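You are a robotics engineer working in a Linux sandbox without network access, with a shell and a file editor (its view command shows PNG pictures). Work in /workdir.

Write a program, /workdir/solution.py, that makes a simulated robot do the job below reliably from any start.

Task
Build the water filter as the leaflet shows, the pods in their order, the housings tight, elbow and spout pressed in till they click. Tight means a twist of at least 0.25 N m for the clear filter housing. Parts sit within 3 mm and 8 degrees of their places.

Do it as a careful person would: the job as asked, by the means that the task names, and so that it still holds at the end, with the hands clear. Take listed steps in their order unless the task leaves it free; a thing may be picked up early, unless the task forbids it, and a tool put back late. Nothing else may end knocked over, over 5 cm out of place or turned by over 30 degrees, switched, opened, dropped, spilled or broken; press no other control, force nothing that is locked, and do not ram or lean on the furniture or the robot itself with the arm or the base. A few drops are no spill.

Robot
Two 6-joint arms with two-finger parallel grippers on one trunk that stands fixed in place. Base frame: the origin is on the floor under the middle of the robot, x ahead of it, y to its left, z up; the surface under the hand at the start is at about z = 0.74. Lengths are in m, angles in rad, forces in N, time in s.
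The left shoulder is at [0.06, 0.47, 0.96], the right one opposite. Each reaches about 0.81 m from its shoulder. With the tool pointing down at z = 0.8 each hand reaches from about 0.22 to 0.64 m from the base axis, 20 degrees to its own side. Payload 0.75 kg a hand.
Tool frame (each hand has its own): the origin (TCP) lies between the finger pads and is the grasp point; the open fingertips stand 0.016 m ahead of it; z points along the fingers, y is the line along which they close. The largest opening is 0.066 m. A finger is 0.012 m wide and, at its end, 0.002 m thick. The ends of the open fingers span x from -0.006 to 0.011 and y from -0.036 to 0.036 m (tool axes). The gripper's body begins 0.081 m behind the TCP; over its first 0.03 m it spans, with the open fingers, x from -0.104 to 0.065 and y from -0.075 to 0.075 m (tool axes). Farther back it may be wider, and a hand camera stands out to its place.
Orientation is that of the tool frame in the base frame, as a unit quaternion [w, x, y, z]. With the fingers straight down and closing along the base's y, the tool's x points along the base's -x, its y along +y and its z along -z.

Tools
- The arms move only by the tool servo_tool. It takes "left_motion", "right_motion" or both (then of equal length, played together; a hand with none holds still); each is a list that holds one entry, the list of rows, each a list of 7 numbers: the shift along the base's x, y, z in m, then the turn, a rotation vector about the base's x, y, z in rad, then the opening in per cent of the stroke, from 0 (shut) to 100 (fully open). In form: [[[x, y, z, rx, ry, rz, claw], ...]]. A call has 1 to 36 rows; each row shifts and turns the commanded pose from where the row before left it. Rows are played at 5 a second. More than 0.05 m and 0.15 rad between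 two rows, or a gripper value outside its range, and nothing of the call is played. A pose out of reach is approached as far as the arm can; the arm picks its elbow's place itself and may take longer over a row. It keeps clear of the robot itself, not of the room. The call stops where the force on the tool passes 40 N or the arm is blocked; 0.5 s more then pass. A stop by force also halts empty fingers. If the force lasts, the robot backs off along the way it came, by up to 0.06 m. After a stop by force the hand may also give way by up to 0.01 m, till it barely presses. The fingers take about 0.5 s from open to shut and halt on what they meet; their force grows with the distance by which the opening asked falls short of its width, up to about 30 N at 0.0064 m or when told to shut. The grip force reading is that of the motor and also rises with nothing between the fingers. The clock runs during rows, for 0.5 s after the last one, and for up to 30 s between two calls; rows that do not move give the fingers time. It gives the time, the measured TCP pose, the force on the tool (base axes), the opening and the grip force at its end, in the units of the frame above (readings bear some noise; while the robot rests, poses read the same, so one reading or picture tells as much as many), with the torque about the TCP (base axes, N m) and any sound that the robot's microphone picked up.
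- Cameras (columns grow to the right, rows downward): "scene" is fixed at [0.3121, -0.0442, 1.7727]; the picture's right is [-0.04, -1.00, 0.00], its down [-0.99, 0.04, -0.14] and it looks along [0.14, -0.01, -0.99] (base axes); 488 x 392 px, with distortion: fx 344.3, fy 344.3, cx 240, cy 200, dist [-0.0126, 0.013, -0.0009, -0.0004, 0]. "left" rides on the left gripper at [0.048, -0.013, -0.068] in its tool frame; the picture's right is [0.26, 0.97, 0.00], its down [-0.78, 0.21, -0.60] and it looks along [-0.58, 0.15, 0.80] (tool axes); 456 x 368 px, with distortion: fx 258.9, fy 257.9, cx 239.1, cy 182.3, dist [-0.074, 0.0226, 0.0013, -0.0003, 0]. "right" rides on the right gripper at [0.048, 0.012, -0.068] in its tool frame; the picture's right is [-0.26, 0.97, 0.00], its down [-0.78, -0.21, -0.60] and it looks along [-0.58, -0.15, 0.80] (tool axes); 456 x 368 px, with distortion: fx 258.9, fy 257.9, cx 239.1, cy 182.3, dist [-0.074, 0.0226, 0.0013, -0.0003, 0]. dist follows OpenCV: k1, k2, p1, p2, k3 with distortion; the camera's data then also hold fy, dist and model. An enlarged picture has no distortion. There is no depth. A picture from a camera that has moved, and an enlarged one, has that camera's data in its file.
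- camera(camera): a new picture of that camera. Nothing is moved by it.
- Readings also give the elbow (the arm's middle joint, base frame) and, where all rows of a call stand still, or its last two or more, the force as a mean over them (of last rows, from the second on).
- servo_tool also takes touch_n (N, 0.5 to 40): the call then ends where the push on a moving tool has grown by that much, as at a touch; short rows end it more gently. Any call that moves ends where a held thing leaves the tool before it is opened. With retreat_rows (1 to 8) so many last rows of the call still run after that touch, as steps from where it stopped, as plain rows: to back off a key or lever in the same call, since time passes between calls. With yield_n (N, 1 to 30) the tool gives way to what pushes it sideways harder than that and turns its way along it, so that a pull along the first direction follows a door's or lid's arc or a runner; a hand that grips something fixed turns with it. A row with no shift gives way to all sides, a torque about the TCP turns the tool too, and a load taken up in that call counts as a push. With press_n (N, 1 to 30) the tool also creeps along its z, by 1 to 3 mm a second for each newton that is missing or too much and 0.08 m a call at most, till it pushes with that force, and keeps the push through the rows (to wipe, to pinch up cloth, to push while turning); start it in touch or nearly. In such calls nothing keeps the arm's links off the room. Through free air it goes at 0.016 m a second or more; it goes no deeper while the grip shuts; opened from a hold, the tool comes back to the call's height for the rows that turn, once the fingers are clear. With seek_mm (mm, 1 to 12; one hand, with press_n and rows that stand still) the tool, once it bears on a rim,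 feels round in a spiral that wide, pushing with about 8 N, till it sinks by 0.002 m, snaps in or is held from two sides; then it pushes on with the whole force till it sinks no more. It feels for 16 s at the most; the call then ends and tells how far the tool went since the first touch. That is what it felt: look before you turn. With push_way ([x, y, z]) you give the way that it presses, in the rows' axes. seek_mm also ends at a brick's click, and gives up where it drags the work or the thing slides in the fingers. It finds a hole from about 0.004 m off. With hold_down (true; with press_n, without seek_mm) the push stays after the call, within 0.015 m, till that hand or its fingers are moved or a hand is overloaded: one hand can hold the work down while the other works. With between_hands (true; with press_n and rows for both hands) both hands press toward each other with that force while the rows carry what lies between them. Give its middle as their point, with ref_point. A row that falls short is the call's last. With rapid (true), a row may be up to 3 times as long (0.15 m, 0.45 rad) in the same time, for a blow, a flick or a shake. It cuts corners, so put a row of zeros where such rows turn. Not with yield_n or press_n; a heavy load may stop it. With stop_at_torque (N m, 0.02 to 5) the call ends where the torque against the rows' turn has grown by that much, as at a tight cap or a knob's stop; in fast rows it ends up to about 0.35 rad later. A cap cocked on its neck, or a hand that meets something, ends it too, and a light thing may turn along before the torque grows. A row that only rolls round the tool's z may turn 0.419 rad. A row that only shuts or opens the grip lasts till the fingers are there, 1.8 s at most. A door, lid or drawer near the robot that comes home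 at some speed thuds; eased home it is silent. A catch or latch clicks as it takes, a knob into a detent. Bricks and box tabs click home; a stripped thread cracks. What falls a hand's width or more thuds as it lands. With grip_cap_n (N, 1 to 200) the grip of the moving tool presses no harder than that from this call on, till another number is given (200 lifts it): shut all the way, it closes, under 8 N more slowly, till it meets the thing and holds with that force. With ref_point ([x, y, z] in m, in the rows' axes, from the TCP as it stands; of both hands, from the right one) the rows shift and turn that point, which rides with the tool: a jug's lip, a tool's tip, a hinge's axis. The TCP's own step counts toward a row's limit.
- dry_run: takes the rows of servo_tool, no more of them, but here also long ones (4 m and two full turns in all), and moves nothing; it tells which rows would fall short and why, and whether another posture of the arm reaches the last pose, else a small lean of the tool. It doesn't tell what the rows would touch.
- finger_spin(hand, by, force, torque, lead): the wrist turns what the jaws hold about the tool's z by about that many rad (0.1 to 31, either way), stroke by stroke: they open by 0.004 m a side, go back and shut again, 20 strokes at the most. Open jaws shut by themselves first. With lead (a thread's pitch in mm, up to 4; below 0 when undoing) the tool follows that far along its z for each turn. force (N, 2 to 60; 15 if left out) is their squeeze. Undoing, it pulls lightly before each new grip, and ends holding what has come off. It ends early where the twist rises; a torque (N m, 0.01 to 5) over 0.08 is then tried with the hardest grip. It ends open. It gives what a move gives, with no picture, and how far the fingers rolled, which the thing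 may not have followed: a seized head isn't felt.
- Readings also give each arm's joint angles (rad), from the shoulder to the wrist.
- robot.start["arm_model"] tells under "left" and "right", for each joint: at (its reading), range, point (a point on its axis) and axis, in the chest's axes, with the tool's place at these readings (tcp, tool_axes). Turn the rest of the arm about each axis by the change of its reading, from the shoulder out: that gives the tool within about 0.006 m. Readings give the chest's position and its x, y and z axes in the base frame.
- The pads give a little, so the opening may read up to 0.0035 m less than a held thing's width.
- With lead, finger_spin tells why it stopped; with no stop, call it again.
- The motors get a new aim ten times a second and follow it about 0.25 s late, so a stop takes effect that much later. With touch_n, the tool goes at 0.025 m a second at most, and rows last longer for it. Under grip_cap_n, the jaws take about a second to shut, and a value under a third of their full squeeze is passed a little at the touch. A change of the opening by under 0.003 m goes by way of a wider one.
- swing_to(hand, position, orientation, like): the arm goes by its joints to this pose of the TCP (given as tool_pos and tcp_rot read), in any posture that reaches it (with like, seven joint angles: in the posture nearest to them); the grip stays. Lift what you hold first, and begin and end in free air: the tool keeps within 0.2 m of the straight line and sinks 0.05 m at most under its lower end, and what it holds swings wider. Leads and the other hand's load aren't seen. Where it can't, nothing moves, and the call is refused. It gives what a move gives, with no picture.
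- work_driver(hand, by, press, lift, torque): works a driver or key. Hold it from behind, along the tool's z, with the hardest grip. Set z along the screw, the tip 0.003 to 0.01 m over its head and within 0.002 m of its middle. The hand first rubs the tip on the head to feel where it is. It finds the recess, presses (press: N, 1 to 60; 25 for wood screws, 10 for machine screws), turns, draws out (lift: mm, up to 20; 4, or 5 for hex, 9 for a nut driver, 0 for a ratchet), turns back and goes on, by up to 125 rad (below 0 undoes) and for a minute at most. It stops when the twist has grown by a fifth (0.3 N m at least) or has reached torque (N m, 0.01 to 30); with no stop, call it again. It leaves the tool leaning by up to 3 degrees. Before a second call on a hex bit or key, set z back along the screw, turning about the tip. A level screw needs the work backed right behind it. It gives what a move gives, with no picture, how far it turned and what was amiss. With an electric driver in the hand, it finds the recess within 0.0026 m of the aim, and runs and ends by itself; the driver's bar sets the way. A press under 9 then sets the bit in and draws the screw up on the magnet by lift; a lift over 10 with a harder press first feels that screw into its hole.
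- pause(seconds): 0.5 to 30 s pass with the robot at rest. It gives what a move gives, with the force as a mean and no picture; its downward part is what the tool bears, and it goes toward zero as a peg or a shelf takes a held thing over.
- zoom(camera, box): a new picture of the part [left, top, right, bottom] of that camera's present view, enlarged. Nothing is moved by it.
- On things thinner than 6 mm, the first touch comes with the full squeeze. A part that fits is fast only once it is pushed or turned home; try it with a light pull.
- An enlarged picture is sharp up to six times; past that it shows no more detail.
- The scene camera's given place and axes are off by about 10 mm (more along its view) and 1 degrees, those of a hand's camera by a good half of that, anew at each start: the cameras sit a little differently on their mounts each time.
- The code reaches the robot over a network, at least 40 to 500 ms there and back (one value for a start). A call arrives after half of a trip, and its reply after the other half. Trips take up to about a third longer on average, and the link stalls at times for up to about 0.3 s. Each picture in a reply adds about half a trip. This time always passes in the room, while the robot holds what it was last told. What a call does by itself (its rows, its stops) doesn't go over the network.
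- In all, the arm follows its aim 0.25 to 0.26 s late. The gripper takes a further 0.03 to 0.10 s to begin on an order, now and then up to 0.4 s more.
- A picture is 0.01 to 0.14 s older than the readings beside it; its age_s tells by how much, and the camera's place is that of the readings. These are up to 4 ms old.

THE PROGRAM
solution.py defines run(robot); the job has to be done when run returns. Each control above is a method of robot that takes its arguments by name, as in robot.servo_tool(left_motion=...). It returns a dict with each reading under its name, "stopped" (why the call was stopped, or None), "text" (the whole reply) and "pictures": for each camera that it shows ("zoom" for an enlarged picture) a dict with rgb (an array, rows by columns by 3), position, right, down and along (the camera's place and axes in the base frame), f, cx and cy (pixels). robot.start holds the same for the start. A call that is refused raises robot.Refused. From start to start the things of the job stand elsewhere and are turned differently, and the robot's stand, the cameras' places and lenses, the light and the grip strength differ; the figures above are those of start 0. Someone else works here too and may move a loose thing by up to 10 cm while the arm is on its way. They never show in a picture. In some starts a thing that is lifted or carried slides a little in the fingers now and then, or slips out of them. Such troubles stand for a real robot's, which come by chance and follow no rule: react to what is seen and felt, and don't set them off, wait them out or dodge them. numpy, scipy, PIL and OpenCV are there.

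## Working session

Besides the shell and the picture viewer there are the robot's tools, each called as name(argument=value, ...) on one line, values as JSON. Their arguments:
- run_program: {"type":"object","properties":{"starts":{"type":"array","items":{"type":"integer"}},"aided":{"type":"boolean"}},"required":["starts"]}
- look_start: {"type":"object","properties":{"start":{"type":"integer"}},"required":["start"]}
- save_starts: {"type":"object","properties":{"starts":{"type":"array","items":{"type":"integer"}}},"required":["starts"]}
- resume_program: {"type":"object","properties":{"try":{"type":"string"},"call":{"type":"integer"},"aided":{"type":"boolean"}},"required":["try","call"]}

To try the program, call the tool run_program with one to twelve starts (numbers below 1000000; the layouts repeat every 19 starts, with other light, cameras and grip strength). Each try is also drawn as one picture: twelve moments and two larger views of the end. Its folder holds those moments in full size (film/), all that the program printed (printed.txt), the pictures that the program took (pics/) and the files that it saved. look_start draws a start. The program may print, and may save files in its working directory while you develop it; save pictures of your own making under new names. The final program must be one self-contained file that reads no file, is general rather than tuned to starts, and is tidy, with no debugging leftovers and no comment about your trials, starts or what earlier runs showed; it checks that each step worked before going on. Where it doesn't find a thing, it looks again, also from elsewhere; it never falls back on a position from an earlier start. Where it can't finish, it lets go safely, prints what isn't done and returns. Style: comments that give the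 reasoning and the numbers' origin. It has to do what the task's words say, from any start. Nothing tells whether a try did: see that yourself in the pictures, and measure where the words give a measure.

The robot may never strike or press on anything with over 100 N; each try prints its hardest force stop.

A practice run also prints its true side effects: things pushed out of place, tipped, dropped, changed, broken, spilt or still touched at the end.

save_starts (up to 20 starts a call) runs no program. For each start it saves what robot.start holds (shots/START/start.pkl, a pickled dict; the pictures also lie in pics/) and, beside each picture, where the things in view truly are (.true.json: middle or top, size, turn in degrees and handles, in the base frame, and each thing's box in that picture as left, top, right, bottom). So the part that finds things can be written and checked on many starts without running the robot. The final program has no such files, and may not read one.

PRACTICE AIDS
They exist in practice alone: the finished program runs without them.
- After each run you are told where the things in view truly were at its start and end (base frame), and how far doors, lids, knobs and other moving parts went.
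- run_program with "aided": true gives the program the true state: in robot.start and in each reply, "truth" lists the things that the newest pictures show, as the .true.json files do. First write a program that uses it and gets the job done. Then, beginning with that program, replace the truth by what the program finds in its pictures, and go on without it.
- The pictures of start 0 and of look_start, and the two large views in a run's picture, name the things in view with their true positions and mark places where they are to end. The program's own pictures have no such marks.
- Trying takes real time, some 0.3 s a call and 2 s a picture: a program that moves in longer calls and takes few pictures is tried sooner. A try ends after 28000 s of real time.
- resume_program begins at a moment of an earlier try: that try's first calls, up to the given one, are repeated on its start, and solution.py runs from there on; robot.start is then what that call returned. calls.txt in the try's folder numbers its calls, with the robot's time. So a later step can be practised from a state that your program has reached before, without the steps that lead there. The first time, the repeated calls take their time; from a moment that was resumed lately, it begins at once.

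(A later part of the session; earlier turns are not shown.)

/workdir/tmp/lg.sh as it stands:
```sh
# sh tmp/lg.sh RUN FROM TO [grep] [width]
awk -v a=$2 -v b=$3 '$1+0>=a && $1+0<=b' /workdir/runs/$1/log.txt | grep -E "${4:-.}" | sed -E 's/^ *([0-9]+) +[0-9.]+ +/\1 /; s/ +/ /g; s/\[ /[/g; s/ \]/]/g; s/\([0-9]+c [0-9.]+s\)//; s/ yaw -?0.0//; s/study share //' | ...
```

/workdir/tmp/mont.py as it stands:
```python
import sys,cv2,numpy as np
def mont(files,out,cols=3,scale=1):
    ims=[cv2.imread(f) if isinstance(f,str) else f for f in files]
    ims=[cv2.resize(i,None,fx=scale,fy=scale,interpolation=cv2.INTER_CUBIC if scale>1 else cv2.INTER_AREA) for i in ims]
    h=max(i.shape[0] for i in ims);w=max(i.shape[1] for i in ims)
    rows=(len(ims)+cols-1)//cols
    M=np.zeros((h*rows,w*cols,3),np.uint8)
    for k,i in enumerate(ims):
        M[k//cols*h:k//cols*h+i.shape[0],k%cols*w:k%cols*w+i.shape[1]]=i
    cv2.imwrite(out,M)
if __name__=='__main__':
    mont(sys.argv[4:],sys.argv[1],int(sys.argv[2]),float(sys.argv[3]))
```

```bash
cd /workdir; cat parts/40_arm.py parts/25_kit.py; cat exp/dev.py
```

```text
# ---------------------------------------------------------------- arms
# Link lengths and joint ranges are those of robot.start["arm_model"], cut down to elbow up
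# and wrist bent down; the shoulder sags a little past its range. The joints turn about
# z, y, y, z, y, z, and with all at zero the arm points straight up.
UPPER_ARM = np.array([0.05955, 0.0, 0.3])
FOREARM, HAND = 0.3, 0.1998
JOINT_LOW = np.array([-3.054, -1.815, 0.3, -3.054, 0.07, -3.054])
JOINT_HIGH = np.array([3.054, 1.24, 3.106, 3.054, 2.199, 3.054])
# How far a joint trails its command because of friction, and how far the shoulder
# and the elbow droop per metre of overhang (rad; command minus reading in free air).
FRICTION = np.array([4, 14, 9, 3, 3, 4]) * 1e-3
DROOP = np.array([0, 36, 22, 0, 0, 0]) * 1e-3
STIFFNESS = np.array([100, 210, 300, 78, 80, 40])    # N m for each radian that a joint is kept from its aim
STROKE = 0.066
LINK = Shape("link", [drum(40, -30, 320)], 0.04)


class Stopped(Setback):
    """The robot ended a move early."""


class Arm:
    """One arm: its geometry, the errors of its readings, and moves that allow for friction.

    Joint vectors are always in terms of the readings; poses are true ones.
    """

    def __init__(self, robot, side, sounds):
        self.robot, self.side, self.sounds = robot, side, sounds
        self.sign = 1 if side == "left" else -1
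        self.palm = PALMS[side == "right"]
        self.shoulder = np.array([0.06, 0.47 * self.sign, 0.96])
        self.mirror = np.array([-1, 1, 1, -1, 1, -1]) if side == "left" else np.ones(6)
        self.base_error, self.joint_error = np.zeros(3), np.zeros(6)
        self.take_readings(robot.start)
        self.aim = self.q.copy()      # what the motors were last told
        self.goal = self.q.copy()     # where that was meant to bring the joints
        self.drag = np.zeros(6)       # the way each joint last moved, -1 to 1
        self.trim = np.zeros(6)       # learnt remainder between aim and goal
        self.opening = STROKE
        self.adrift = True            # rows are relative, so after a stop the aim is known only roughly

    def take_readings(self, reply):
        def get(name):
            return np.array(reply[f"{self.side}_{name}"], float)
        # Angles come rounded to 1 mrad, the tool's place to 0.1 mm: merge the two.
        q = np.delete(get("joint angles"), 2) * self.mirror
        told = pose(Rotation.from_quat(np.roll(get("tcp_rot"), -1)).as_matrix(), get("tool_pos"))
        weight = np.repeat([5.0, 0.6], 3)
        J = self.jacobian(q) * weight[:, None]
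        miss = step_between(self.links(q)[2], told) * weight
        self.q = q + np.linalg.solve(J.T @ J + np.eye(6), J.T @ miss)
        self.width, self.reply = float(get("grip_width")), reply
        self.sounds += re.findall("snap|click|pop", "".join(re.findall("heard:.*", reply.get("text", ""))))

    def links(self, q):
        """Elbow, wrist and tool pose of a faultless arm."""
        q = np.moveaxis(np.asarray(q, float), -1, 0)
        elbow = shift(self.shoulder) @ turn(Z, q[0]) @ turn(Y, q[1]) @ shift(UPPER_ARM)
        wrist = elbow @ turn(Y, q[2]) @ shift(FOREARM * Z)
        tool = wrist @ turn(Z, q[3]) @ turn(Y, q[4]) @ turn(Z, q[5]) @ shift(HAND * Z)
        return elbow[..., :3, 3], wrist[..., :3, 3], tool

    def jacobian(self, q):
        return step_between(self.links(q)[2], self.links(q + 1e-5 * np.eye(6))[2]).T / 1e-5

    def tool(self, q=None):
        return shift(self.base_error) @ self.links((self.q if q is None else q) + self.joint_error)[2]

    def joints(self, T):
        """The readings at which the tool is at T, elbow up and wrist bent down; NaN out of reach."""
        x, y, z = np.moveaxis(T[..., :3, 3] - HAND * T[..., :3, 2] - self.shoulder - self.base_error, -1, 0)
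        upper, kink = norm(UPPER_ARM), np.arctan2(UPPER_ARM[0], UPPER_ARM[2])
        cosine = (x * x + y * y + z * z - upper ** 2 - FOREARM ** 2) / (2 * upper * FOREARM)
        bend = np.arccos(np.clip(cosine, -1, 1))
        q1, q3 = np.arctan2(y, x), bend + kink
        q2 = (np.arctan2(np.hypot(x, y), z) - kink
              - np.arctan2(FOREARM * np.sin(bend), upper + FOREARM * np.cos(bend)))
        M = inv(turn(Z, q1) @ turn(Y, q2 + q3)) @ T
        q4, q6 = np.arctan2(M[..., 1, 2], M[..., 0, 2]), np.arctan2(M[..., 2, 1], -M[..., 2, 0])
        q = np.stack([q1, q2, q3, q4, np.arccos(np.clip(M[..., 2, 2], -1, 1)), q6], -1)
        return np.where((np.abs(cosine) < 1)[..., None], wrap(q - self.joint_error), np.nan)

    def follow(self, poses):
        """The joint path through the poses."""
        path = self.joints(np.asarray(poses))
        if not np.all((path > JOINT_LOW) & (path < JOINT_HIGH)) or np.abs(np.diff(path, axis=0)).max(initial=0) > 1:
            raise Setback("out of reach")
        return path

    def bodies(self):
        """The fingers, the palm and the two long links as they stand."""
        elbow, wrist, tool = self.links(self.q + self.joint_error)
        things = [Thing(finger, tool @ shift(side * self.width / 2 * Y)) for finger, side in zip(FINGERS, (1, -1))]
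        things += [Thing(self.palm, tool), *(Thing(LINK, along(end - elbow, elbow)) for end in (wrist, self.shoulder))]
        return [Thing(thing.shape, shift(self.base_error) @ thing.T) for thing in things]

    def send(self, aims, **options):
        """Plays joint aims as rows."""
        poses = self.links(np.vstack([self.aim, aims]))[2]
        rows = []
        for step in step_between(poses[:-1], poses[1:]):
            parts = int(max(norm(step[:3]) / 0.049, norm(step[3:]) / 0.148)) + 1
            rows += [[*(step / parts).tolist(), float(100 * self.opening / STROKE)]] * parts
        for first in range(0, len(rows), 36):
            motion = {f"{self.side}_motion": [rows[first:first + 36]]}
            self.take_readings(self.robot.servo_tool(**motion, **options))
            if self.reply["stopped"]:
                break
        self.aim = aims[-1]
        if self.reply["stopped"] or np.abs(self.q - self.aim).max() > 0.25:
            self.aim, self.goal, self.adrift = self.lead(self.q), self.q, True     # the robot holds it where it is
            raise Stopped(f"the {self.side} arm stopped: {self.reply['stopped'] or 'it fell short'}")

    def lead(self, q):
        """The aim that brings the joints to q."""
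        elbow, _, tool = self.links(q)
        centre = apply(tool, -0.1 * Z)
        overhang = np.array([0, norm((centre - self.shoulder)[:2]), norm((centre - elbow)[:2]), 0, 0, 0])
        return q - DROOP * overhang + FRICTION * self.drag + self.trim

    def play(self, path, **options):
        aims = []
        for q in path:
            self.drag = np.clip(self.drag + (q - self.goal) / 1.5e-3, -1, 1)
            self.goal = q
            aims.append(self.lead(q))
        self.send(np.array(aims), **options)

    def swing(self, q):
        """Goes to q by an absolute order, which makes the aim known again."""
        self.drag, self.trim = np.clip(self.drag + (q - self.q) / 0.02, -1, 1), np.zeros(6)
        aim = self.lead(q)
        T = self.links(aim)[2]
        try:
            self.take_readings(self.robot.swing_to(
                hand=self.side, position=T[:3, 3].tolist(), like=np.insert(aim * self.mirror, 2, 0).tolist(),
                orientation=np.roll(Rotation.from_matrix(T[:3, :3]).as_quat(), 1).tolist()))
        except self.robot.Refused as refusal:
            raise Setback(f"swing refused: {refusal}")
        self.aim, self.goal, self.adrift = aim, q, False

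    def line(self, T, speed):
        """The joint path that takes the tool straight to T at about that speed (m/s)."""
        start = self.tool(self.goal)
        step = step_between(start, T)
        rows = int(max(norm(step[:3]), 0.12 * norm(step[3:])) * 5 / speed) + 2
        return self.follow(nudged(start, np.outer(eased(rows), step)))

    def tour(self, stops):
        """The joint path that goes straight in joint space from stop to stop, as fast as rows may."""
        legs = []
        for a, b in zip([self.goal, *stops], stops):
            poses = self.tool(np.linspace(a, b, 5))
            steps = step_between(poses[:-1], poses[1:])
            rows = 1.6 * max(norm(steps[:, :3]).sum() / 0.049, norm(steps[:, 3:]).sum() / 0.148, norm(b - a) / 0.3)
            legs.append(a + np.outer(eased(int(rows) + 2), b - a))
        return np.vstack(legs)

    def slide(self, T, speed=0.06, **options):
        self.play(self.line(T, speed), **options)

    def settle(self, T, onward=None, within=1.0 * MM, tries=5):
        """Brings the tool to T in free air, ready to go on to another pose, or else straight down.

        Friction is repeatable only if every joint arrives from a known side, so each
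        try backs off by a few millimetres, comes again and learns what is left over.
        """
        path = self.line(T, 0.1)
        step = np.r_[-Z, 0, 0, 0] if onward is None else step_between(T, onward)
        q, way = path[-1], unit(step[:3])
        rates = np.linalg.lstsq(self.jacobian(q), step, rcond=1e-3)[0]
        run_up = np.where(rates < 0, -1, 1) * np.array([4, 7, 6, 8, 8, 12]) * 1e-3
        path = path - np.outer(eased(len(path)), run_up)
        for done in range(tries):
            self.play([*path, *(q - np.outer([1, 0.7, 0.35, 0, 0], run_up))])
            miss = step_between(self.tool(), T)
            if norm(miss[:3] - 0.7 * (miss[:3] @ way) * way) < within and norm(miss[3:]) < 0.025:
                break
            self.learn(1 / (1 + done))
            path = [q - run_up]
        self.learn()

    def learn(self, share=1.0):
        """Takes the gap between goal and readings as part of the lead; for free air only."""
        gap = share * (self.goal - self.q)
        self.goal = self.goal - gap
        if self.adrift:     # then it is the aim that is not where it was thought to be
            self.aim = self.aim - gap
        else:
            self.trim = self.trim + gap

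    def grip(self, opening, **options):
        self.opening = float(np.clip(opening, 0, STROKE))
        self.send(np.array([self.aim] * 2), **options)


def eased(rows):
    """Fractions of a move, row by row, that start and end gently."""
    t = np.arange(1, rows + 1) / rows
    return t - 0.6 * np.sin(2 * np.pi * t) / (2 * np.pi)
# ---------------------------------------------------------------- the kit
# Sizes and colours of the kit, as measured in enlarged pictures. A colour is its hue
# and the tolerance on it in degrees, then the ranges of its saturation and of its
# brightness, with the base plate taken as white.
COLOURS = {
    None: (0, 999, -1, 2, -1, 9),
    "red": (8, 11, 0.38, 2, 0.12, 9),
    "orange": (23, 8, 0.56, 2, 0.2, 9),
    "yellow": (48, 9, 0.5, 2, 0.2, 9),
    "green": (125, 30, 0.22, 2, 0.08, 9),
    "blue": (220, 18, 0.28, 2, 0.1, 9),
    "purple": (272, 22, 0.24, 2, 0.1, 9),
    "white": (0, 999, -1, 0.19, 0.33, 9),
    "black": (0, 999, -1, 0.3, -1, 0.4),
    "wood": (31, 14, 0.25, 0.7, 0.15, 9),
}
# Heights. The plate fixes the frame that all is measured in, so only their differences count.
TABLE_TOP, BOARD_TOP, PLATE_TOP = 0.74, 0.752, 0.7817
STATIONS, PORTS = (90, 0, -90), (152.3, -152.3)   # along the plate, from IN to OUT
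BOSS, STEM = 14, 18

PLATE = Shape("base plate", [
    block((-45.4, 45.4), (-175.5, 175.5), (-29.7, 0), "white"),
    *(Solid([(23.5, 0), (23.5, 12), (21.5, BOSS), (7, BOSS), (5.5, 12.5), (5.5, 0)], "white", shift(y * MM * Y))
      for y in STATIONS),
    *(drum(15, 0, 0.1, colour, bore=8.6, at=shift(y * MM * Y), shows="outline")
      for y, colour in zip(PORTS, ("green", "black")))])
BOARD = Shape("board", [block((-168, 168), (-351, 351), (-12, 0), "wood")], 0.05)


class Kind(Shape):
    """A kind of part. Its origin is the middle of its foot, and z points up when it is in place.

    rests: the tilts about its x (degrees) at which it lies still on a flat surface.
    grips: see Grip, the better ones first.
    """

    def __init__(self, name, solids, rests, grips, two_ended=False, pointed=False):
        super().__init__(name, solids)
        self.rests, self.grips, self.two_ended, self.pointed = np.array(rests) * DEG, grips, two_ended, pointed
        self.length = self.high[2]
        self.anchor = solids[0].surface(4 * MM).mean(0)    # the spot that pictures tell best


# Where the pads take a part, in mm: the height on its axis, its width there and how far ahead
# of the TCP that spot lies (the fingers end at 16). cost marks the less secure grips; the
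# fingertip ones are for parts at the edge of the reach. pitches are the angles between the
# fingers and the axis, bearings the sides that the hand can come from, aside is how far
# the spot is off the axis, and edgeward how far it is off the pads' middle line.
Grip = namedtuple("Grip", "height width ahead cost pitches bearings aside edgeward",
                  defaults=(0, [*range(-150, 0, 10), *range(0, 120, 5), *range(120, 190, 10)], range(0, 360, 10), 0, 0))

RING = Kind("ring", [Solid([(26 + 2 * np.cos(a), 2 + 2 * np.sin(a)) for a in np.arange(16) * np.pi / 8],
                           "red", shows="outline")], [0],
            [Grip(2, 56, 11.5), Grip(2.6, 56, 14.7, 3, edgeward=3)], two_ended=True)
TUBE = Kind("tube", [drum(5, 0, 103, bevel=1)], [90], [Grip(76, 10, 7), Grip(70, 10, 14.5, 3)], two_ended=True)
CARTRIDGES = [Kind(f"{colour} cartridge", [drum(19.5, 0, 80, colour, 1, 5.5, 2)], [0, 90],
                   [Grip(60, 39, 8), Grip(40, 39, 9, 1), Grip(69, 39, 11, 4)], two_ended=True) for colour in ("white", "black")]
PODS = [Kind(f"{colour} pod", [drum(19.4, 0, 20, colour, 1, 5.5, 2), drum(19.5, 1, 3), drum(19.5, 17, 19)], [0, 90],
             [Grip(12, 39, 10), Grip(15, 39, 12.5, 3)], two_ended=True)
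        for colour in ("orange", "green", "yellow", "purple")]
CAP = Kind("cap", [drum(10, 0, 16, "blue", 1), drum(18, 0, 3, "blue")], [0, 122, 180],
           [Grip(11.5, 20, 12), Grip(1.5, 36, 12, 3), Grip(13, 20, 13, 3, range(24, 64))])
HOUSING = Kind("housing", [drum(29, 0, 14, "white", 0.3, 23.7), Solid(
    [(-22, 14), (28, 14), (28, 107), (26.3, 111.3), (22, 113), (-22, 113)], opaque=False, shows="outline")],
    [0, 90.6, 180], [Grip(84, 56, 8), Grip(56, 56, 9, 1), Grip(42, 56, 11, 4)])
ELBOW = Kind("elbow", [Solid([(-8, 18), (10, 18), (10, 40.2), (8, 42.2), (-8, 42.2)], "green"), drum(6, 0, 18, "green"),
                       drum(8, 0, 27, "green", 1, 4, at=along(-X, 32.7 * MM * Z))], [92, -92],
             [Grip(32.5, 20, 9, bearings=[*range(-30, 40, 10), *range(150, 220, 10)]),
              Grip(32.7, 37, 12, 1.5, bearings=(90, -90), aside=-8.5)], pointed=True)
BEND = [(0, 0, 42), *((x + 25 * np.cos(a), 0, 119.3 + 25 * np.sin(a)) for x, begin in ((-25, 0), (-31, 90))
                      for a in (begin + np.linspace(0, 90, 5)) * DEG), (-56, 0, 109)]
SPOUT = Kind("spout", [Solid([(-8, 18), (10, 18), (10, 40.2), (8, 42.2), (-8, 42.2)]), drum(6, 0, 18),
                       *(rod(a, b, 4.8) for a, b in zip(BEND, BEND[1:]))],
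< truncated lines 276-284 >
...Its printed frame and its view from above tell the sheet's rim from the other lines.
PRINT = [block((11, 98), (-200, 200), (-0.1, 0), "white", at=PAGE, shows="outline"),
         block((32, 69), (-195.5, -57), (-0.1, 0), at=PAGE, shows="outline"),
         *(drum(10.5, -0.1, 0, "white", at=PAGE @ shift(MM * (50.5 * X + y * Y)), shows="outline")
           for y in (-91.5, -127, -162))]
# The table stands in a corner of the room. These two are given from the board's middle.
TABLE = Shape("table", [block((-215, 540), (-700, 700), (-60, -12), shows=None)], 0.5)
WALL = Shape("wall", [block((-700, 540), (-900, -660), (-60, 900), shows=None, opaque=False)], 0.5)
TRUNK = Shape("trunk", [block((-300, 190), (-620, 620), (600, 835), shows=None, opaque=False)], 0.5)
# Cloths and a tray lie on either side of the board; these blocks keep the arms above them.
CLUTTER = Shape("clutter", [block((-200, 400), (395, 700), (-12, 55), shows=None, opaque=False),
                            block((-200, 440), (-700, -354), (-12, 25), shows=None)], 0.5)
# The holders that the kit comes in, with the places of the parts on them.
HOLDERS = [(RACK, [(TUBE, shift(MM * (x * X + 6 * Z))) for x in (-53, 0, 53)]),
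           (RACK, [(ELBOW, shift(MM * (6 * Z - 53 * X))), (SPOUT, shift(MM * (6 * Z + 53 * X)) @ turn(Z, np.pi))]),
           *[(BAR, [(RING, shift(8 * MM * Z))])] * 3]

# The gripper in the tool's frame; a finger is given as z, span in x and thickness, its tip at y = 0.
FINGER = ((16, (-2.5, 8.5), 2), (0, (-9, 14), 10), (-20, (-17, 20), 19), (-50, (-29, 29), 26), (-73, (-22, 22), 26))
FINGERS = [Shape("finger", [Solid([corner for z, xs, thick in FINGER for x in xs for corner in (
    (x, side * 0.05 * (16 - z), z), (0.8 * x, side * thick, z))])], 10 * MM) for side in (1, -1)]
PALMS = [Shape("palm", [
    block((-20, 20), (-75, 75), (-100, -73)),       # rail
    Solid([(x, y, z) for x, z in ((20, -100), (20, -88), (53, -70), (57, -70), (65, -83), (54, -94))
           for y in ys]),                           # camera
    block((-42, 30), (-35, 35), (-200, -85)),       # motor and wrist
    block((-118, -40), (-30, 30), (-140, -92))],    # bracket
    18 * MM) for ys in ((-24, -4), (4, 24))]
# ================================================================ DEV HARNESS
import io as _io, pickle as _pk, os as _os, time as _time, traceback as _tb, json as _json, resource as _res
np.set_printoptions(precision=1, suppress=True, linewidth=200)
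cv2.setNumThreads(1)
exec(open('/workdir/exp/draw.py').read())
_CFG = _json.load(open('/workdir/tmp/cfg.json'))
class _D: calls = 0; t = 0; n = 0; depth = 0; truth = {}; job = None; log = None; robot = None; t0 = _time.time(); mock = False; cur = None; inside = 0; views = []
def _log(*a):
    _D.log.write('%4d %6.1f ' % (_D.calls, _D.t) + ' ' * _D.depth + ' '.join(str(x) for x in a) + '\n'); _D.log.flush()
_print = print
def print(*a, **k):
    _log('PRINT', *a)
    if not str(a[0]).startswith('setback') or _D.mock: _print(*a, **k)
class _Robot:
    def __init__(s, r): s._r = r; s.start = r.start; s.Refused = r.Refused
    def __getattr__(s, name):
        f = getattr(s._r, name)
        def g(**k):
            _D.calls += 1
            if _time.time() - _D.t0 > 60 * _CFG.get('minutes', 1e5) or _os.path.exists('halt'): _log('HALT'); raise _Enough
            r = f(**k); _D.t = r.get('time_s', _D.t)
            if r.get('truth'): _D.truth[k.get('camera')] = (_D.calls, r['truth'])
            if r.get('stopped'): _log('STOP', name, r['stopped'], '|', r['text'][:260].replace('\n', ' '))
            if 'heard' in r.get('text', ''): _log('HEARD', r['text'].partition('heard')[2][:60].replace('\n', ' '))
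            return r
        return g
def _names():
    N = {}
    for k, v in globals().items():
        if isinstance(v, Shape) or (isinstance(v, type) and v.__module__ == Shape.__module__): N[k] = v
        elif k in ('PODS', 'CARTRIDGES', 'FINGERS', 'PALMS'): N.update({f'{k}{i}': x for i, x in enumerate(v)})
    N['robot'] = _D.robot; N['PALM'] = copy(PALMS[0])
    return N
def _save(obj, path): open(path, 'wb').write(_dumps(obj))
def _load(path): return _loads(open(path, 'rb').read())
def _dumps(obj):
    ids = {id(v): k for k, v in _names().items()}
    class P(_pk.Pickler):
        def persistent_id(s, o):
            if isinstance(o, View): return ('view', [dict(p, rgb=cv2.imencode('.jpg', np.asarray(p['rgb'], np.uint8), [1, 97, cv2.IMWRITE_JPEG_SAMPLING_FACTOR, cv2.IMWRITE_JPEG_SAMPLING_FACTOR_444])[1]) for p in o.pictures], o.T, o.white, o.blockers)
            return ids.get(id(o))
    f = _io.BytesIO(); P(f).dump(obj); return f.getvalue()
def _loads(data):
    N = _names(); seen = {}
    class U(_pk.Unpickler):
        def persistent_load(s, k):
            if isinstance(k, tuple):
                key = k[1][0]['rgb'].tobytes()
                if key not in seen: seen[key] = View([dict(p, rgb=cv2.imdecode(p['rgb'], 1)) for p in k[1]], *k[2:])
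                return seen[key]
            return N[k]
    return U(_io.BytesIO(data)).load()
Arm.palm = property(lambda s: PALMS[s.side == 'right'], lambda s, v: None)
_vi = View.__init__
def _vinit(s, pictures, T, white, blockers): _vi(s, pictures, T, white, blockers); s.white = white
View.__init__ = _vinit
def _fmt(x):
    if isinstance(x, Thing): return '%s@%s t%.0f' % (x.shape.name, (x.middle * 1e3).round(), angle_between(x.T[:3, 2], Z) / DEG)
    if isinstance(x, Move):
        if x is NO_MOVE: return 'NO_MOVE'
        o = '%s c%.1f' % (x.sites[0].hand.arm.side, x.cost)
        for s, k in list(zip(x.sites, x.choices))[::max(1, len(x.sites) - 1)]:
            T = s.stops(k)[0]; o += ' [%s c%.1f hd%.0f tl%.0f q%s]' % (_fmt(s.part), s.cost[k], np.arctan2(T[1, 2], T[0, 2]) / DEG, np.arccos(-T[2, 2]) / DEG, s.hand.arm.joints(T))
        return o
    if isinstance(x, (Seat, str, bool, np.bool_)): return str(x)
    if isinstance(x, (float, np.floating)): return '%.3f' % x
    if isinstance(x, tuple): return ' '.join(_fmt(y) for y in x)
    if isinstance(x, Hand): return x.arm.side[0].upper()
    return ''
def _trace(cls, name, after=None, enter=True):
    f = getattr(cls, name, None)
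    if f is None: return
    def g(*a, **k):
        if enter: _log(name, _fmt(a))
        _D.depth += 1; t = _time.process_time(); c = _D.calls
        try: r = f(*a, **k)
        finally: _D.depth -= 1
        if after: _log(name, '->', after(r, *a, **k), '(%dc %.1fs)' % (_D.calls - c, _time.process_time() - t))
        return r
    g.__name__ = name; setattr(cls, name, g)
def _true(part):
    """error against the truth, in the plate's frame"""
    W = _D.job.world; L = [t for c, T in sorted(_D.truth.values(), key=lambda x: -x[0]) if c > _D.calls - 2 for t in T]
    for t in L:
        if 'manifold' in t['name'] or 'base' in t['name']: _D.plate = t
    L = [t for t in L if all(w in t['name'] for w in part.shape.name.split())]
    if not L: return ''
    G = shift(np.round((W.plate.T[:3, 3] - [.548, -.03, 0]) / .05) * .05 * [1, 1, 0] + [.54807, -.0301, .7817]) @ inv(W.plate.T)
    m = apply(G, part.middle); t = min(L, key=lambda t: norm(m - t['centre']))
    return 'TRUE err %s tilt %s' % ((m - t['centre']) * 1e3, t['tilt'])
def _picture(views, things, tag, about, plate=False, suffix=''):
    if _D.mock: return
    W = _D.job.world; ims = []; others = W.things()
    if plate: base, others = W.assembly(); things = things + [base]
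    for v in views:
        near = norm(v.T[:3, 3] - about) < .25
        ims.append(draw(v, things, others, scale=400 / (v.high - v.low)[1], text=tag) if near else draw(v, things, others, scale=400, about=about, size=.18, text=tag))
    cv2.imwrite('v/%04d%s.jpg' % (_D.calls, suffix), np.hstack([i[:399] for i in ims]))
def _vs(t): return ' | vs mouth %s foot %s yaw %.1f' % ((t.T - _D.cur.mouth())[:3, 3] * 1e3, (t.T - _D.cur.foot())[:3, 3] * 1e3, _D.cur.yaw(t.T) / DEG) if _D.cur else ''
_fit, _best_fit = fit, best_fit
def fit(*a, **k): _D.shares = _fit(*a, **k); return _D.shares
def best_fit(*a, **k): _D.shares = [_best_fit(*a, **k)]; return _D.shares[0]
def _watch(cls, name):
    f = getattr(cls, name)
    def g(s, *a):
        W = getattr(s, 'world', s); outer = not _D.inside; _D.inside += 1
        t = a[0] if isinstance(a[0], Thing) else s.part; T0 = t and (s.arm.tool() @ s.hold if name.startswith('study') else t.T); p0 = W.plate.T; r = 'FAILED'; _D.shares = [0]
        if outer:
            _D.views = [(v, v.T) for v in a if isinstance(v, View)]
            if _CFG.get('keep') and not _D.mock:
                lv, W.last_view = W.last_view, None; state = _dumps((s, name, [x for x in a if not isinstance(x, View)], _D.cur)); W.last_view = lv
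        try: r = f(s, *a); return r
        finally:
            _D.inside -= 1; views = [v for v, _ in _D.views]; plate = name in ('inspect', 'study_site')
            o = '%s share %s' % ('' if r is None else r, np.array2string(np.array(_D.shares), precision=2))
            if t: o += ' | %s d%s r%.1f tilt %.1f' % (t.shape.name, (t.anchor - apply(T0, t.shape.anchor)) * 1e3, angle_between(T0[:3, 2], t.T[:3, 2]) / DEG, t.tilt / DEG)
            if name == 'study_site' and len(views) > 1: o += ' | plate %s cam %s' % (step_between(p0, W.plate.T)[[0, 1, 2, 5]] * 1e3, (apply(views[1].T @ inv(_D.views[1][1]), p0[:3, 3]) - p0[:3, 3]) * 1e3)
            if plate and t: o += _vs(t)
            if outer or not r: _log(name, o, _true(t) if t else '')
            if outer and views:
                _picture(views, [t] if t else [], '%d %s %s' % (_D.calls, name, t.shape.name if t else ''), t.anchor if t else a[0], plate)
                if _CFG.get('keep') and not _D.mock:
                    for v, T in _D.views: v.T = T
                    _save((state, views), 'v/%04d.pkl' % _D.calls)
    setattr(cls, name, g)
for _c, _n in ((Hand, 'sees'), (Hand, 'study_load'), (Hand, 'study_site'), (World, 'inspect')): _watch(_c, _n)
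def _F(arm): return np.array(arm.reply[arm.side + '_ft_force'], float)
def _off(arm, T): d = step_between(T, arm.tool()); return 'off %s %.1fdeg' % (d[:3] * 1e3, norm(d[3:]) / DEG)
for _n in ('pick', 'insert', 'release', 'set_down', 'screw', 'calibrate', 'reach_for'): _trace(Hand, _n)
for _n in ('relay', 'fill', 'snap_in', 'screw_on'): _trace(Job, _n)
_trace(World, 'lose')
_trace(Job, 'access', lambda r, s, p, **k: _fmt(p) + ' %s %.1f' % (list(k), r), False); _trace(Job, 'plan', lambda r, *a, **k: _fmt(r), False); _trace(Job, 'stroke', lambda r, *a, **k: _fmt(r), False)
_trace(Arm, 'settle', lambda r, s, T, *a, **k: _off(s, T) + ' trim %s' % (s.trim * 1e3).round(), False)
_trace(Arm, 'grip', lambda r, s, *a, **k: 'w %.1f' % (s.width * 1e3), False)
_trace(Hand, 'advance', lambda r, s, T, *a, **k: _off(s.arm, T) + ' F %s' % _F(s.arm), False)
_trace(Hand, 'travel', lambda r, s, q: _off(s.arm, s.arm.tool(q)) + ' q %s' % q, False)
_trace(Hand, 'twist', lambda r, s, a, *b, **k: '%.0f ' % (a / DEG) + _off(s.arm, s.arm.tool(s.arm.goal)) + ' Mz %.2f F %s' % (s.arm.reply[s.arm.side + '_wrist_torque'][2], _F(s.arm)), False)
_trace(Hand, 'hook', lambda r, s, *a: _off(s.arm, s.arm.tool(s.arm.goal)) + ' F %s' % _F(s.arm), False); _trace(Job, 'look_round')
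_trace(Hand, 'entered', lambda r, *a: r, False); _trace(Hand, 'press', lambda r, s: s.arm.sounds)
_trace(Camera, 'calibrate', lambda r, s, *a: '%.2f %s %s' % (r, s.arm.base_error * 1e3, s.arm.joint_error * 1e3), False)
_view = World.view
def _vw(s, camera, *a, **k):
    v = _view(s, camera, *a, **k)
    if camera is s.camera: _D.scene = v
    _D.views = _D.views[-3:] + [(v, v.T)]
    return v
World.view = _vw
def _sv(r, W, *a, **k):
    if not _D.mock: cv2.imwrite('v/s%04d.jpg' % _D.calls, draw(_D.scene, W.things(), scale=760, about=W.board.T[:3, 3] + .05 * X, size=.8, text=_os.path.basename(_os.getcwd()) + ' %d' % _D.calls))
    return 'missing %s weak %s' % ([k.name for k in W.missing], [(t.shape.name, round(float(x), 2)) for t, x in W.seen.items() if x < .5 and t in W.things() and not getattr(t, 'done', 0)])
_trace(World, 'survey', _sv, False)
_find = World.find_missing
def _fm(s, views):
    if not _D.mock: _save((s, views), 'v/search%04d.pkl' % _D.calls)
    n = len(s.parts); _find(s, views); _log('search', [_fmt(p) for p in s.parts[n:]])
World.find_missing = _fm
class _Enough(BaseException): pass
_GHOST = Shape('ghost', [drum(29, -6, 107, shows=None, opaque=False)])
_persist = Job.persist
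def _ps(s, step, *a, **k):
    _D.n += 1
    if _D.n <= getattr(s, '_skip', 0): return
    _D.cur = a[0] if a and isinstance(a[0], Seat) else None
    if 'only' in _CFG and (step.__name__ == 'fetch_early' or _D.cur and not re.search(_CFG['only'], str(_D.cur))):
        if _D.cur and _D.cur.kind is HOUSING: s.world.fixtures.append(Thing(_GHOST, _D.cur.foot()))
        return
    if _D.n > 4 and step.__name__ != 'free_hands':
        a0 = a[0] if a else ''
        try: s.free_hands()
        except Setback as e: _log('setback before checkpoint', e)
        if not _D.mock and (step.__name__ == 'fill' or not getattr(_D, 'first', 0)):
            _D.first = 1; _D.robot.pause(seconds=.5); s._skip = _D.n - 1; _save(s, 'ck_%04d.pkl' % _D.calls); _log('CHECKPOINT', step.__name__, a0, 'real %.0fs cpu %.0fs mem %dMB' % (_time.time() - _D.t0, _time.process_time(), _res.getrusage(0).ru_maxrss / 1024))
        if _CFG.get('until') and _CFG['until'] in f'{step.__name__} {a0}' or _os.path.exists('/workdir/tmp/halt'): raise _Enough
    if 'tries' in _CFG: k['tries'] = _CFG['tries']
    return _persist(s, step, *a, **k)
Job.persist = _ps
_Job, _run = Job, run
_ji = Job.__init__
def _jinit(s, robot):
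    if _D.resume: s.__dict__.update(_load(_D.resume).__dict__)
    else: _ji(s, robot)
    _D.job = s
Job.__init__ = _jinit
def run(robot):
    _os.makedirs('v', exist_ok=True); _D.log = open('log.txt', 'w'); _D.robot = _Robot(robot); _D.resume = None
    if robot.start.get('time_s', 0) > 1:
        _D.resume = _CFG['resume']; _D.calls = int(_D.resume[-8:-4])
    try: _run(_D.robot)
    except _Enough: pass
    except Exception: _log(_tb.format_exc()); _print('CRASH', _tb.format_exc().splitlines()[-1])
    _log('END', sum(bool(s.part) for s in _D.job.seats), 'seats; real %.0fs cpu %.0fs' % (_time.time() - _D.t0, _time.process_time()))
_route = route
def route(arm, q, obstacles, load):
    try: return _route(arm, q, obstacles, load)
    except Setback:
        stops = [arm.goal, raised(arm, arm.goal, 1.0), raised(arm, q, 1.0), q]
        for n, (a, b) in enumerate(zip(stops, stops[1:])):
            path = np.linspace(a, b, 20); P = np.concatenate([arm_points(arm, path, max(arm.opening, arm.width)), apply(arm.tool(path), load)], 1); m = P.shape[1]
            _log('ROUTE leg', n, a, arm.tool(a)[:3, 3] * 1e3, [(t.shape.name, round(d.min() * 1e3), int(i[d.argmin()] // m), (apply(inv(arm.tool(a)), P[0, i[d.argmin()] % m]) * 1e3).round().tolist()) for t, i, d in nearby(P.reshape(-1, 3), obstacles, .01) if d.min() < .004])
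        raise
```

```bash
cd /workdir
cat tmp/l2.sh; cat tmp/mockall.sh; cat tmp/mock.py; cat tmp/ed.py; ls runs | tail -12; grep -n "snap_in" runs/029_start35/log.txt
```

```text
sh tmp/lg.sh $1 $2 $3 "${4:-.}" 300 | sed 's/| plate.*cam/cam/;s/share//;s/trim.*//;s/ q \[.*//;s/study_//;s/| vs //;s/ -> / /;s/  */ /g' | sed '/inspect/s/mouth \[[^]]*\]//;/site/s/ foot \[[^]]*\]//' | cut -c1-${5:-150}
cd /workdir; for s in ${@:-0 1 2 3 4 5 6 7 8 9 10 11 12 13 14 15 16 17 18}; do [ -f tmp/mock/ck$s.pkl ] && echo $s; done | xargs -P2 -I{} sh -c 'python tmp/mock.py tmp/mock/ck{}.pkl {} 2>&1 | cut -c1-110 | uniq | tail -4 | sed "s/^/[{}] /"'
"""kinematics-only stand-in for the robot, from a checkpoint: python tmp/mock.py CK.pkl [tag] -> tmp/mock/TAG.txt"""
import sys,os
os.environ['OPENBLAS_NUM_THREADS']='1';os.chdir('/workdir')
exec(compile(open('tmp/sol.py').read(),'tmp/sol.py','exec'));exec(compile(open('exp/dev.py').read(),'exp/dev.py','exec'))
_CFG.clear();_CFG['tries']=2;_D.mock=True
class R:
    class Refused(Exception):pass
    start={};t=0;w={'left':.066,'right':.066};got=0;turned=0
    def rep(s,stopped=None):
        r=dict(stopped=stopped,text='',time_s=s.t)
        for a in _D.job.world.arms:
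            h=a.side;q=a.goal;T=a.links(q)[2]
            r.update({h+'_joint angles':np.insert(q*a.mirror,2,0),h+'_tool_pos':T[:3,3],h+'_tcp_rot':np.roll(Rotation.from_matrix(T[:3,:3]).as_quat(),1),h+'_grip_width':s.w[h],h+'_wrist_torque':np.zeros(3),h+'_ft_force':np.zeros(3)})
        return r
    def servo_tool(s,**k):
        for h in s.w:
            for row in k.get(h+'_motion',[[]])[0]:s.w[h]=row[6]*.00066 or s.got;s.t+=.2
        s.t+=.8
        if 'stop_at_torque' in k:
            s.turned+=abs(sum(row[5] for h in s.w for row in k.get(h+'_motion',[[]])[0]))
            if s.turned>21:
                a=[h.arm for h in _D.job.hands if h.part][0];a.goal=a.q;return s.rep('torque')
        return s.rep()
    def swing_to(s,**k):return s.rep()
    def pause(s,**k):return s.rep()
r=R()
_g=Hand.grasp
def g(s,part,site,k):r.got=site.grasps.widths[k]-.001;return _g(s,part,site,k)
Hand.grasp=g
_s=Hand.screw
def sc(s,part,*a):r.turned=0;_s(s,part,*a);part.T=shift(-.008*Z)@part.T
Hand.screw=sc
_p=Hand.press
def pr(s,*a):_p(s,*a);s.arm.sounds.append('snap')
Hand.press=pr
lost=[]
def ins(W,p,fr=None):
    if fr:return True
    if p not in W.parts:
        o=[o for o in lost if o.shape is p.shape and norm(o.middle-p.middle)<.02]
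        if not o:return False
        lost.remove(o[0])
    p.T=_D.cur.foot(_D.cur.yaw(p.T))@shift(-SCREWED*Z*(_D.cur.height(p)<-.003));return True
World.inspect=ins;fit=lambda *a,**k:[.8]
_l=World.lose
def lose(W,p):_l(W,p);lost.append(p)
def survey(W,*a):
    while lost:p=lost.pop();W.add(Part(p.shape,shift(MM*Z)@p.T))
World.lose=lose;World.survey=survey
def sl(s,*a):
    if s.part:s.part.T=s.arm.tool()@s.hold
    return True
Hand.sees=lambda *a:True;Hand.view=lambda *a:None;Hand.study_load=Hand.study_site=sl
tag=sys.argv[2] if len(sys.argv)>2 else sys.argv[1].split('start')[1].split('/')[0]
_D.log=open(f'tmp/mock/{tag}.txt','w');_D.robot=_Robot(r);_D.resume=sys.argv[1]
_run(_D.robot);L=open(f'tmp/mock/{tag}.txt').read()
_print(tag,sum(bool(s.part) for s in _D.job.seats),'seats',L.count(' relay '),'relays',_D.calls,'calls %.0f s sim, %.0f s cpu'%(r.t,_time.process_time()),_res.getrusage(0).ru_maxrss//1024,'MB')
import glob
def sub(n,a,b,cnt=1):
    p=glob.glob(f'/workdir/parts/{n}*.py')[0] if isinstance(n,int) else n;s=open(p).read()
    assert s.count(a)>=1,(p,a[:60]);assert cnt!=1 or s.count(a)==1,('many',p,a[:60]);open(p,'w').write(s.replace(a,b))
def between(n,a,b,new):
    p=glob.glob(f'/workdir/parts/{n}*.py')[0] if isinstance(n,int) else n;s=open(p).read()
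    i=s.index(a);j=s.index(b,i+1) if b else len(s);open(p,'w').write(s[:i]+new+s[j:])
028_start4
028_start5
029_start30
029_start31
029_start32
029_start33
029_start34
029_start35
029_start36
029_start37
029_start38
029_start41
764: 991 1550.9  snap_in  elbow elbow@[549. 105. 786.] t1
814:1057 1648.8  snap_in  spout spout@[ 529. -202.  838.] t2
```

```bash
cd /workdir; cat parts/10_maths.py | sed -n 1,108p; cat tmp/dl.py
```

```text
"""Builds the three-stage water filter with two arms."""
import re
from collections import namedtuple
from copy import copy
from functools import cache
from itertools import combinations, product

import cv2
import numpy as np
from scipy.optimize import least_squares
from scipy.spatial import ConvexHull, cKDTree
from scipy.spatial.transform import Rotation

X, Y, Z = np.eye(3)
MM = 1e-3
DEG = np.pi / 180


class Setback(Exception):
    """A step went wrong; the caller looks again and has another go."""


# ---------------------------------------------------------------- poses
# A pose is a 4x4 matrix. All helpers also take stacks of their arguments.

def norm(v):
    return np.sqrt(np.sum(np.square(v), -1))


def unit(v):
    v = np.asarray(v, float)
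    return v / (norm(v)[..., None] + 1e-12)


def wrap(angle):
    return (angle + np.pi) % (2 * np.pi) - np.pi


def rot(vector):
    vector = np.asarray(vector, float)
    return Rotation.from_rotvec(vector.reshape(-1, 3)).as_matrix().reshape(vector.shape + (3,))


def rotvec(R):
    return Rotation.from_matrix(R[..., :3, :3]).as_rotvec()


def pose(R=np.eye(3), p=(0, 0, 0)):
    T = np.zeros(np.broadcast_shapes(np.shape(R)[:-2], np.shape(p)[:-1]) + (4, 4))
    T[..., :3, :3], T[..., :3, 3], T[..., 3, 3] = R, p, 1
    return T


def shift(p):
    return pose(p=p)


def turn(axis, angle):
    return pose(rot(np.multiply.outer(angle, axis)))


def inv(T):
    R = np.swapaxes(T[..., :3, :3], -1, -2)
    return pose(R, -(R @ T[..., :3, 3:])[..., 0])


def apply(T, points):
    origin = T[:3, 3] if T.ndim == 2 else T[..., None, :3, 3]
    return np.asarray(points, float) @ np.swapaxes(T[..., :3, :3], -1, -2) + origin


def nudged(T, step):
    """T shifted by step[:3] and turned about its own origin by step[3:], in base axes."""
    step = np.asarray(step, float)
    return pose(rot(step[..., 3:]) @ T[..., :3, :3], T[..., :3, 3] + step[..., :3])


def step_between(A, B):
    return np.concatenate([(B - A)[..., :3, 3], rotvec(B @ inv(A))], -1)


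def swivel(T, point, vector):
    """T turned by a rotation vector about a point."""
    return shift(point) @ pose(rot(vector)) @ shift(-np.asarray(point)) @ T


def angle_between(a, b):
    return np.arctan2(norm(np.cross(a, b)), np.sum(a * b, -1))


def arc(a, b):
    """The shortest rotation vector that takes direction a to direction b."""
    axis = np.cross(a, b)
    return (unit(axis) if norm(axis) > 1e-9 else X) * angle_between(a, b)


def along(axis, p=(0, 0, 0)):
    """A pose at p whose z is the given axis."""
    return pose(rot(arc(Z, unit(axis))), p)


def leaning(heading, tilt, roll=0.0):
    """Tool pose whose fingers point down, raised by tilt toward the heading."""
    return turn(Z, heading) @ turn(Y, np.pi - np.asarray(tilt)) @ turn(Z, roll)


def grid(*axes):
    return np.stack(np.meshgrid(*axes, indexing="ij"), -1).reshape(-1, len(axes))
import sys,os,glob,time
os.environ['OPENBLAS_NUM_THREADS']='1';os.chdir('/workdir');sys.path.insert(0,'tmp')
exec(compile(open('tmp/sol.py').read(),'tmp/sol.py','exec'));exec(compile(open('exp/dev.py').read(),'exp/dev.py','exec'))
from mont import mont
_CFG.clear();_D.mock=True;_D.log=open('/dev/null','w');_D.robot=object();print=_print
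def why(J,part,hand,ghosts=()):
    s=Site(hand,part,all_grasps(part.shape),hand.obstacles(part)+list(ghosts));arm=hand.arm
    idx=np.flatnonzero(np.isfinite(s.cost));print(hand.arm.side,len(idx),'reachable, rise',s.rise)
    for k in idx[np.argsort(s.cost[idx])][:400]:
        at,back,lifted=s.stops(k);q=arm.joints(np.stack([at,back,lifted]));P=arm_points(arm,q,s.grasps.openings[k])
        o=[(t.shape.name,round(d.min()*1e3),int(i[d.argmin()]//P.shape[1]),(apply(inv(at),P[0,i[d.argmin()]%P.shape[1]])*1e3).round().astype(int).tolist()) for t,i,d in nearby(P.reshape(-1,3),s.obstacles,.01) if d.min()<.0057]
        print(k,'hd %.0f tl %.0f up %.1f'%(np.arctan2(at[1,2],at[0,2])/DEG,np.arccos(-at[2,2])/DEG,at[2,0]),q[0],o)
def rect(view,T,xs,ys):
    """picture of the plane z=0 of T: rows along xs, columns along ys (mm)"""
    P=apply(inv(view.T)@T,grid(xs,ys,[0])*MM).reshape(len(xs),len(ys),3);x,y=P[...,0]/P[...,2],P[...,1]/P[...,2];im=np.zeros(x.shape+(3,),np.uint8)
    for p in view.pictures:
        k1,k2,p1,p2,_=p.get('dist',np.zeros(5));r=x*x+y*y;k=1+k1*r+k2*r*r
        m=np.stack([x*k*p['f']+p['cx']-.5,y*k*p.get('fy',p['f'])+p['cy']-.5],-1).astype(np.float32)
        cv2.remap(np.ascontiguousarray(np.asarray(p['rgb'],np.uint8)[...,::-1]),m,None,cv2.INTER_CUBIC,im,cv2.BORDER_TRANSPARENT)
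    return im

def recall(f):
    """(object, method name, args, views); also from the old format"""
    x=_load(f)
    if len(x)==2:
        s,name,a,_D.cur=_loads(x[0]);views=x[1]
    else:
        s,views,fr,seat=x;W=getattr(s,'world',s)
        _D.cur=seat and [o for o in leaflet_seats(W.plate) if str(o)==str(seat)][0]
        if seat:_D.cur.column=()
        if isinstance(s,Hand):
            pv=getattr(_D,'prev',None)
            if s.part and pv and pv.part and pv.part.shape is s.part.shape:s.hold=pv.hold
            if s.part:s.spot=apply(inv(s.hold),PADS)*Z-.0085*X*(s.part.shape is ELBOW and s.width>.03)
            _D.prev=s
        if isinstance(s,World):name,a='inspect',[fr]
        elif len(views)>1:name,a='study_site',[_D.cur.mouth()[:3,3]]
        elif s.part:name,a='study_load',[]
        else:name,a='sees',[fr[0].subject,.03]
    W=getattr(s,'world',s);_D.job=type('J',(),dict(world=W));it=iter(views+views[-1:])
    def vw(*a):v=next(it);_D.views.append((v,v.T));return v
    W.view=vw
    if name=='study_load':a=[s.view()]
    return s,name,a,views
def replay(f):
    s,name,a,views=recall(f)
    try:return getattr(s,name)(*a)
    except Setback as e:print(e)
```

```bash
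cd /workdir; sh tmp/l2.sh 029_start35 985 1200 'snap_in|twist|HEARD|press|inspect|site|PRINT|stroke' 140
```

```text
991 inspect True [0.62] | elbow d[-1. 0.3 -2.7] r1.4 tilt 0.9  foot [0.2 0. 1.1] yaw 0.3 
991 snap_in elbow elbow@[549. 105. 786.] t1
991 stroke left c4.0 [elbow@[550. 105. 786.] t0 c2.0 hd-91 tl25 q[-0.5 0.9 1.1 -0.5 1. 1.3]] [elbow@[550. 105. 786.] t0 c2.0 hd-91 tl25 q[-0
996 site [0.6] cam [-0.5 -1.1 1.2] 
999 site [0.58] cam [0.2 -0.1 0.7] 
1003 twist -0 off [0.4 -0.2 1.2] 0.5deg Mz 0.09 F [-1.9 1.6 1.9] 
1006 site [0.56 0.5] | elbow d[-0.1 -0.4 0.1] r0.9 tilt 0.8 cam [-0.2 0.2 0.9] mouth [0.3 -0.4 -17.] yaw -0.1 
1006 press L
1008 HEARD : snap
1011 press ['snap'] 
1015 inspect True [0.62] | elbow d[0.5 -0.8 1.8] r0.6 tilt 1.0  foot [0.3 0.1 -0.1] yaw -0.4 
1036 site [0.5 0.62] | spout d[0.5 -2.6 0.4] r1.0 tilt 1.1 cam [-1.3 -2.7 -1.3] mouth [1.1 -4.3 14.8] yaw -0.2 
1042 site [0.51 0.68] | spout d[0.4 -0.2 0.3] r3.3 tilt 3.5 cam [-1.8 -1.9 -0.3] mouth [-1.5 1.7 6.1] yaw 0.3 
1046 site [0.53 0.71] | spout d[-0. -0.2 0.1] r0.4 tilt 0.1 cam [-1.9 -1. 0.1] mouth [0.3 0.4 7.7] yaw 1.1 
1050 site [0.49 0.71] | spout d[0. 0. 0.] r0.2 tilt 1.0 cam [-1.4 -1.2 0.3] mouth [0.3 -0.4 -8.5] yaw 0.3 
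1057 inspect True [0.68] | spout d[-1.2 0.3 -3.1] r3.2 tilt 2.1  foot [0.6 -0.6 0.5] yaw 1.6 
1057 snap_in spout spout@[529. -202. 838.] t2
1057 stroke right c3.5 [spout@[531. -203. 839.] t0 c1.7 hd112 tl40 q[0.3 1. 1. 0.8 1.3 -1.9]] [spout@[531. -203. 839.] t0 c1.7 hd110 tl40 q[
1063 site [0.47] cam [-1.7 -1.3 0.4] 
1065 HEARD : snap
1066 HEARD : pop
1066 twist -2 off [-0.8 0.5 -0.7] 0.5deg Mz 0.15 F [11.6 3.1 -4.5] 
1069 site [0.47 0.73] | spout d[-0.4 0.1 -0.9] r1.3 tilt 1.1 cam [-1.6 -0.8 0.7] mouth [-0.2 -0.5 -17.9] yaw 1.3 
1069 press R
1081 press ['snap', 'pop'] 
1085 inspect True [0.68] | spout d[3.9 1.9 1.8] r0.8 tilt 0.3  foot [0.1 -0.3 -0.7] yaw 2.2 
1085 stroke right c3.5 [spout@[531. -203. 839.] t0 c1.8 hd112 tl40 q[0.3 1. 1. 0.8 1.3 -1.9]] [spout@[531. -202. 839.] t0 c1.7 hd110 tl40 q[
1091 site [0.44] cam [-1.9 -1.5 0.6] 
1094 twist -2 off [-0.8 0.5 -0.9] 0.4deg Mz 0.24 F [12.6 2.9 -3.4] 
1097 site [0.46 0.71] | spout d[-0.6 -0. -0.7] r0.1 tilt 0.3 cam [-1.8 -0.8 0.9] mouth [-0.2 0.1 -17.9] yaw 1.1 
1097 press R
1109 press ['snap', 'pop'] 
1113 inspect True [0.68] | spout d[3.5 2.5 3.8] r1.1 tilt 0.4  foot [-0. -0.4 -0.4] yaw 1.7 
1113 stroke right c3.5 [spout@[530. -203. 839.] t1 c1.8 hd112 tl40 q[0.3 1. 1. 0.8 1.3 -1.9]] [spout@[530. -202. 839.] t1 c1.7 hd110 tl40 q[
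1118 site [0.44] cam [-1.5 -1.7 0.9] 
1122 HEARD : pop
1122 twist -2 off [0. 0.2 0.9] 0.6deg Mz 0.14 F [11.2 2.1 -4.] 
1125 site [0.46 0.72] | spout d[-0.1 0. -0.9] r0.2 tilt 0.3 cam [-1.7 -0.8 1.] mouth [-0.1 0.2 -18.] yaw 0.6 
1125 press R
1136 press ['snap', 'pop', 'pop'] 
1140 inspect True [0.69] | spout d[1.2 1.1 0.1] r0.5 tilt 0.3  foot [0. -0.3 -0.5] yaw 1.5 
1140 stroke right c3.5 [spout@[530. -203. 839.] t1 c1.7 hd112 tl40 q[0.3 1. 1. 0.8 1.3 -1.9]] [spout@[530. -202. 839.] t1 c1.7 hd110 tl40 q[
1145 site [0.45] cam [-1.6 -1.4 0.8] 
1148 HEARD : pop
1148 twist -2 off [-0.2 0.9 0.3] 0.6deg Mz 0.15 F [11.2 3.5 -3.6] 
1151 site [0.46 0.71] | spout d[-0.1 -0.3 -0.7] r0.6 tilt 0.2 cam [-1.9 -0.6 0.9] mouth [-0.2 0. -17.9] yaw 0.3 
1151 press R
1152 HEARD : pop
1153 HEARD : snap
1156 press ['snap', 'pop', 'pop', 'pop', 'pop', 'snap'] 
1160 inspect True [0.69] | spout d[1.2 -0.2 -0.4] r0.5 tilt 0.3  foot [0. -0.4 -0.5] yaw 0.6 
```

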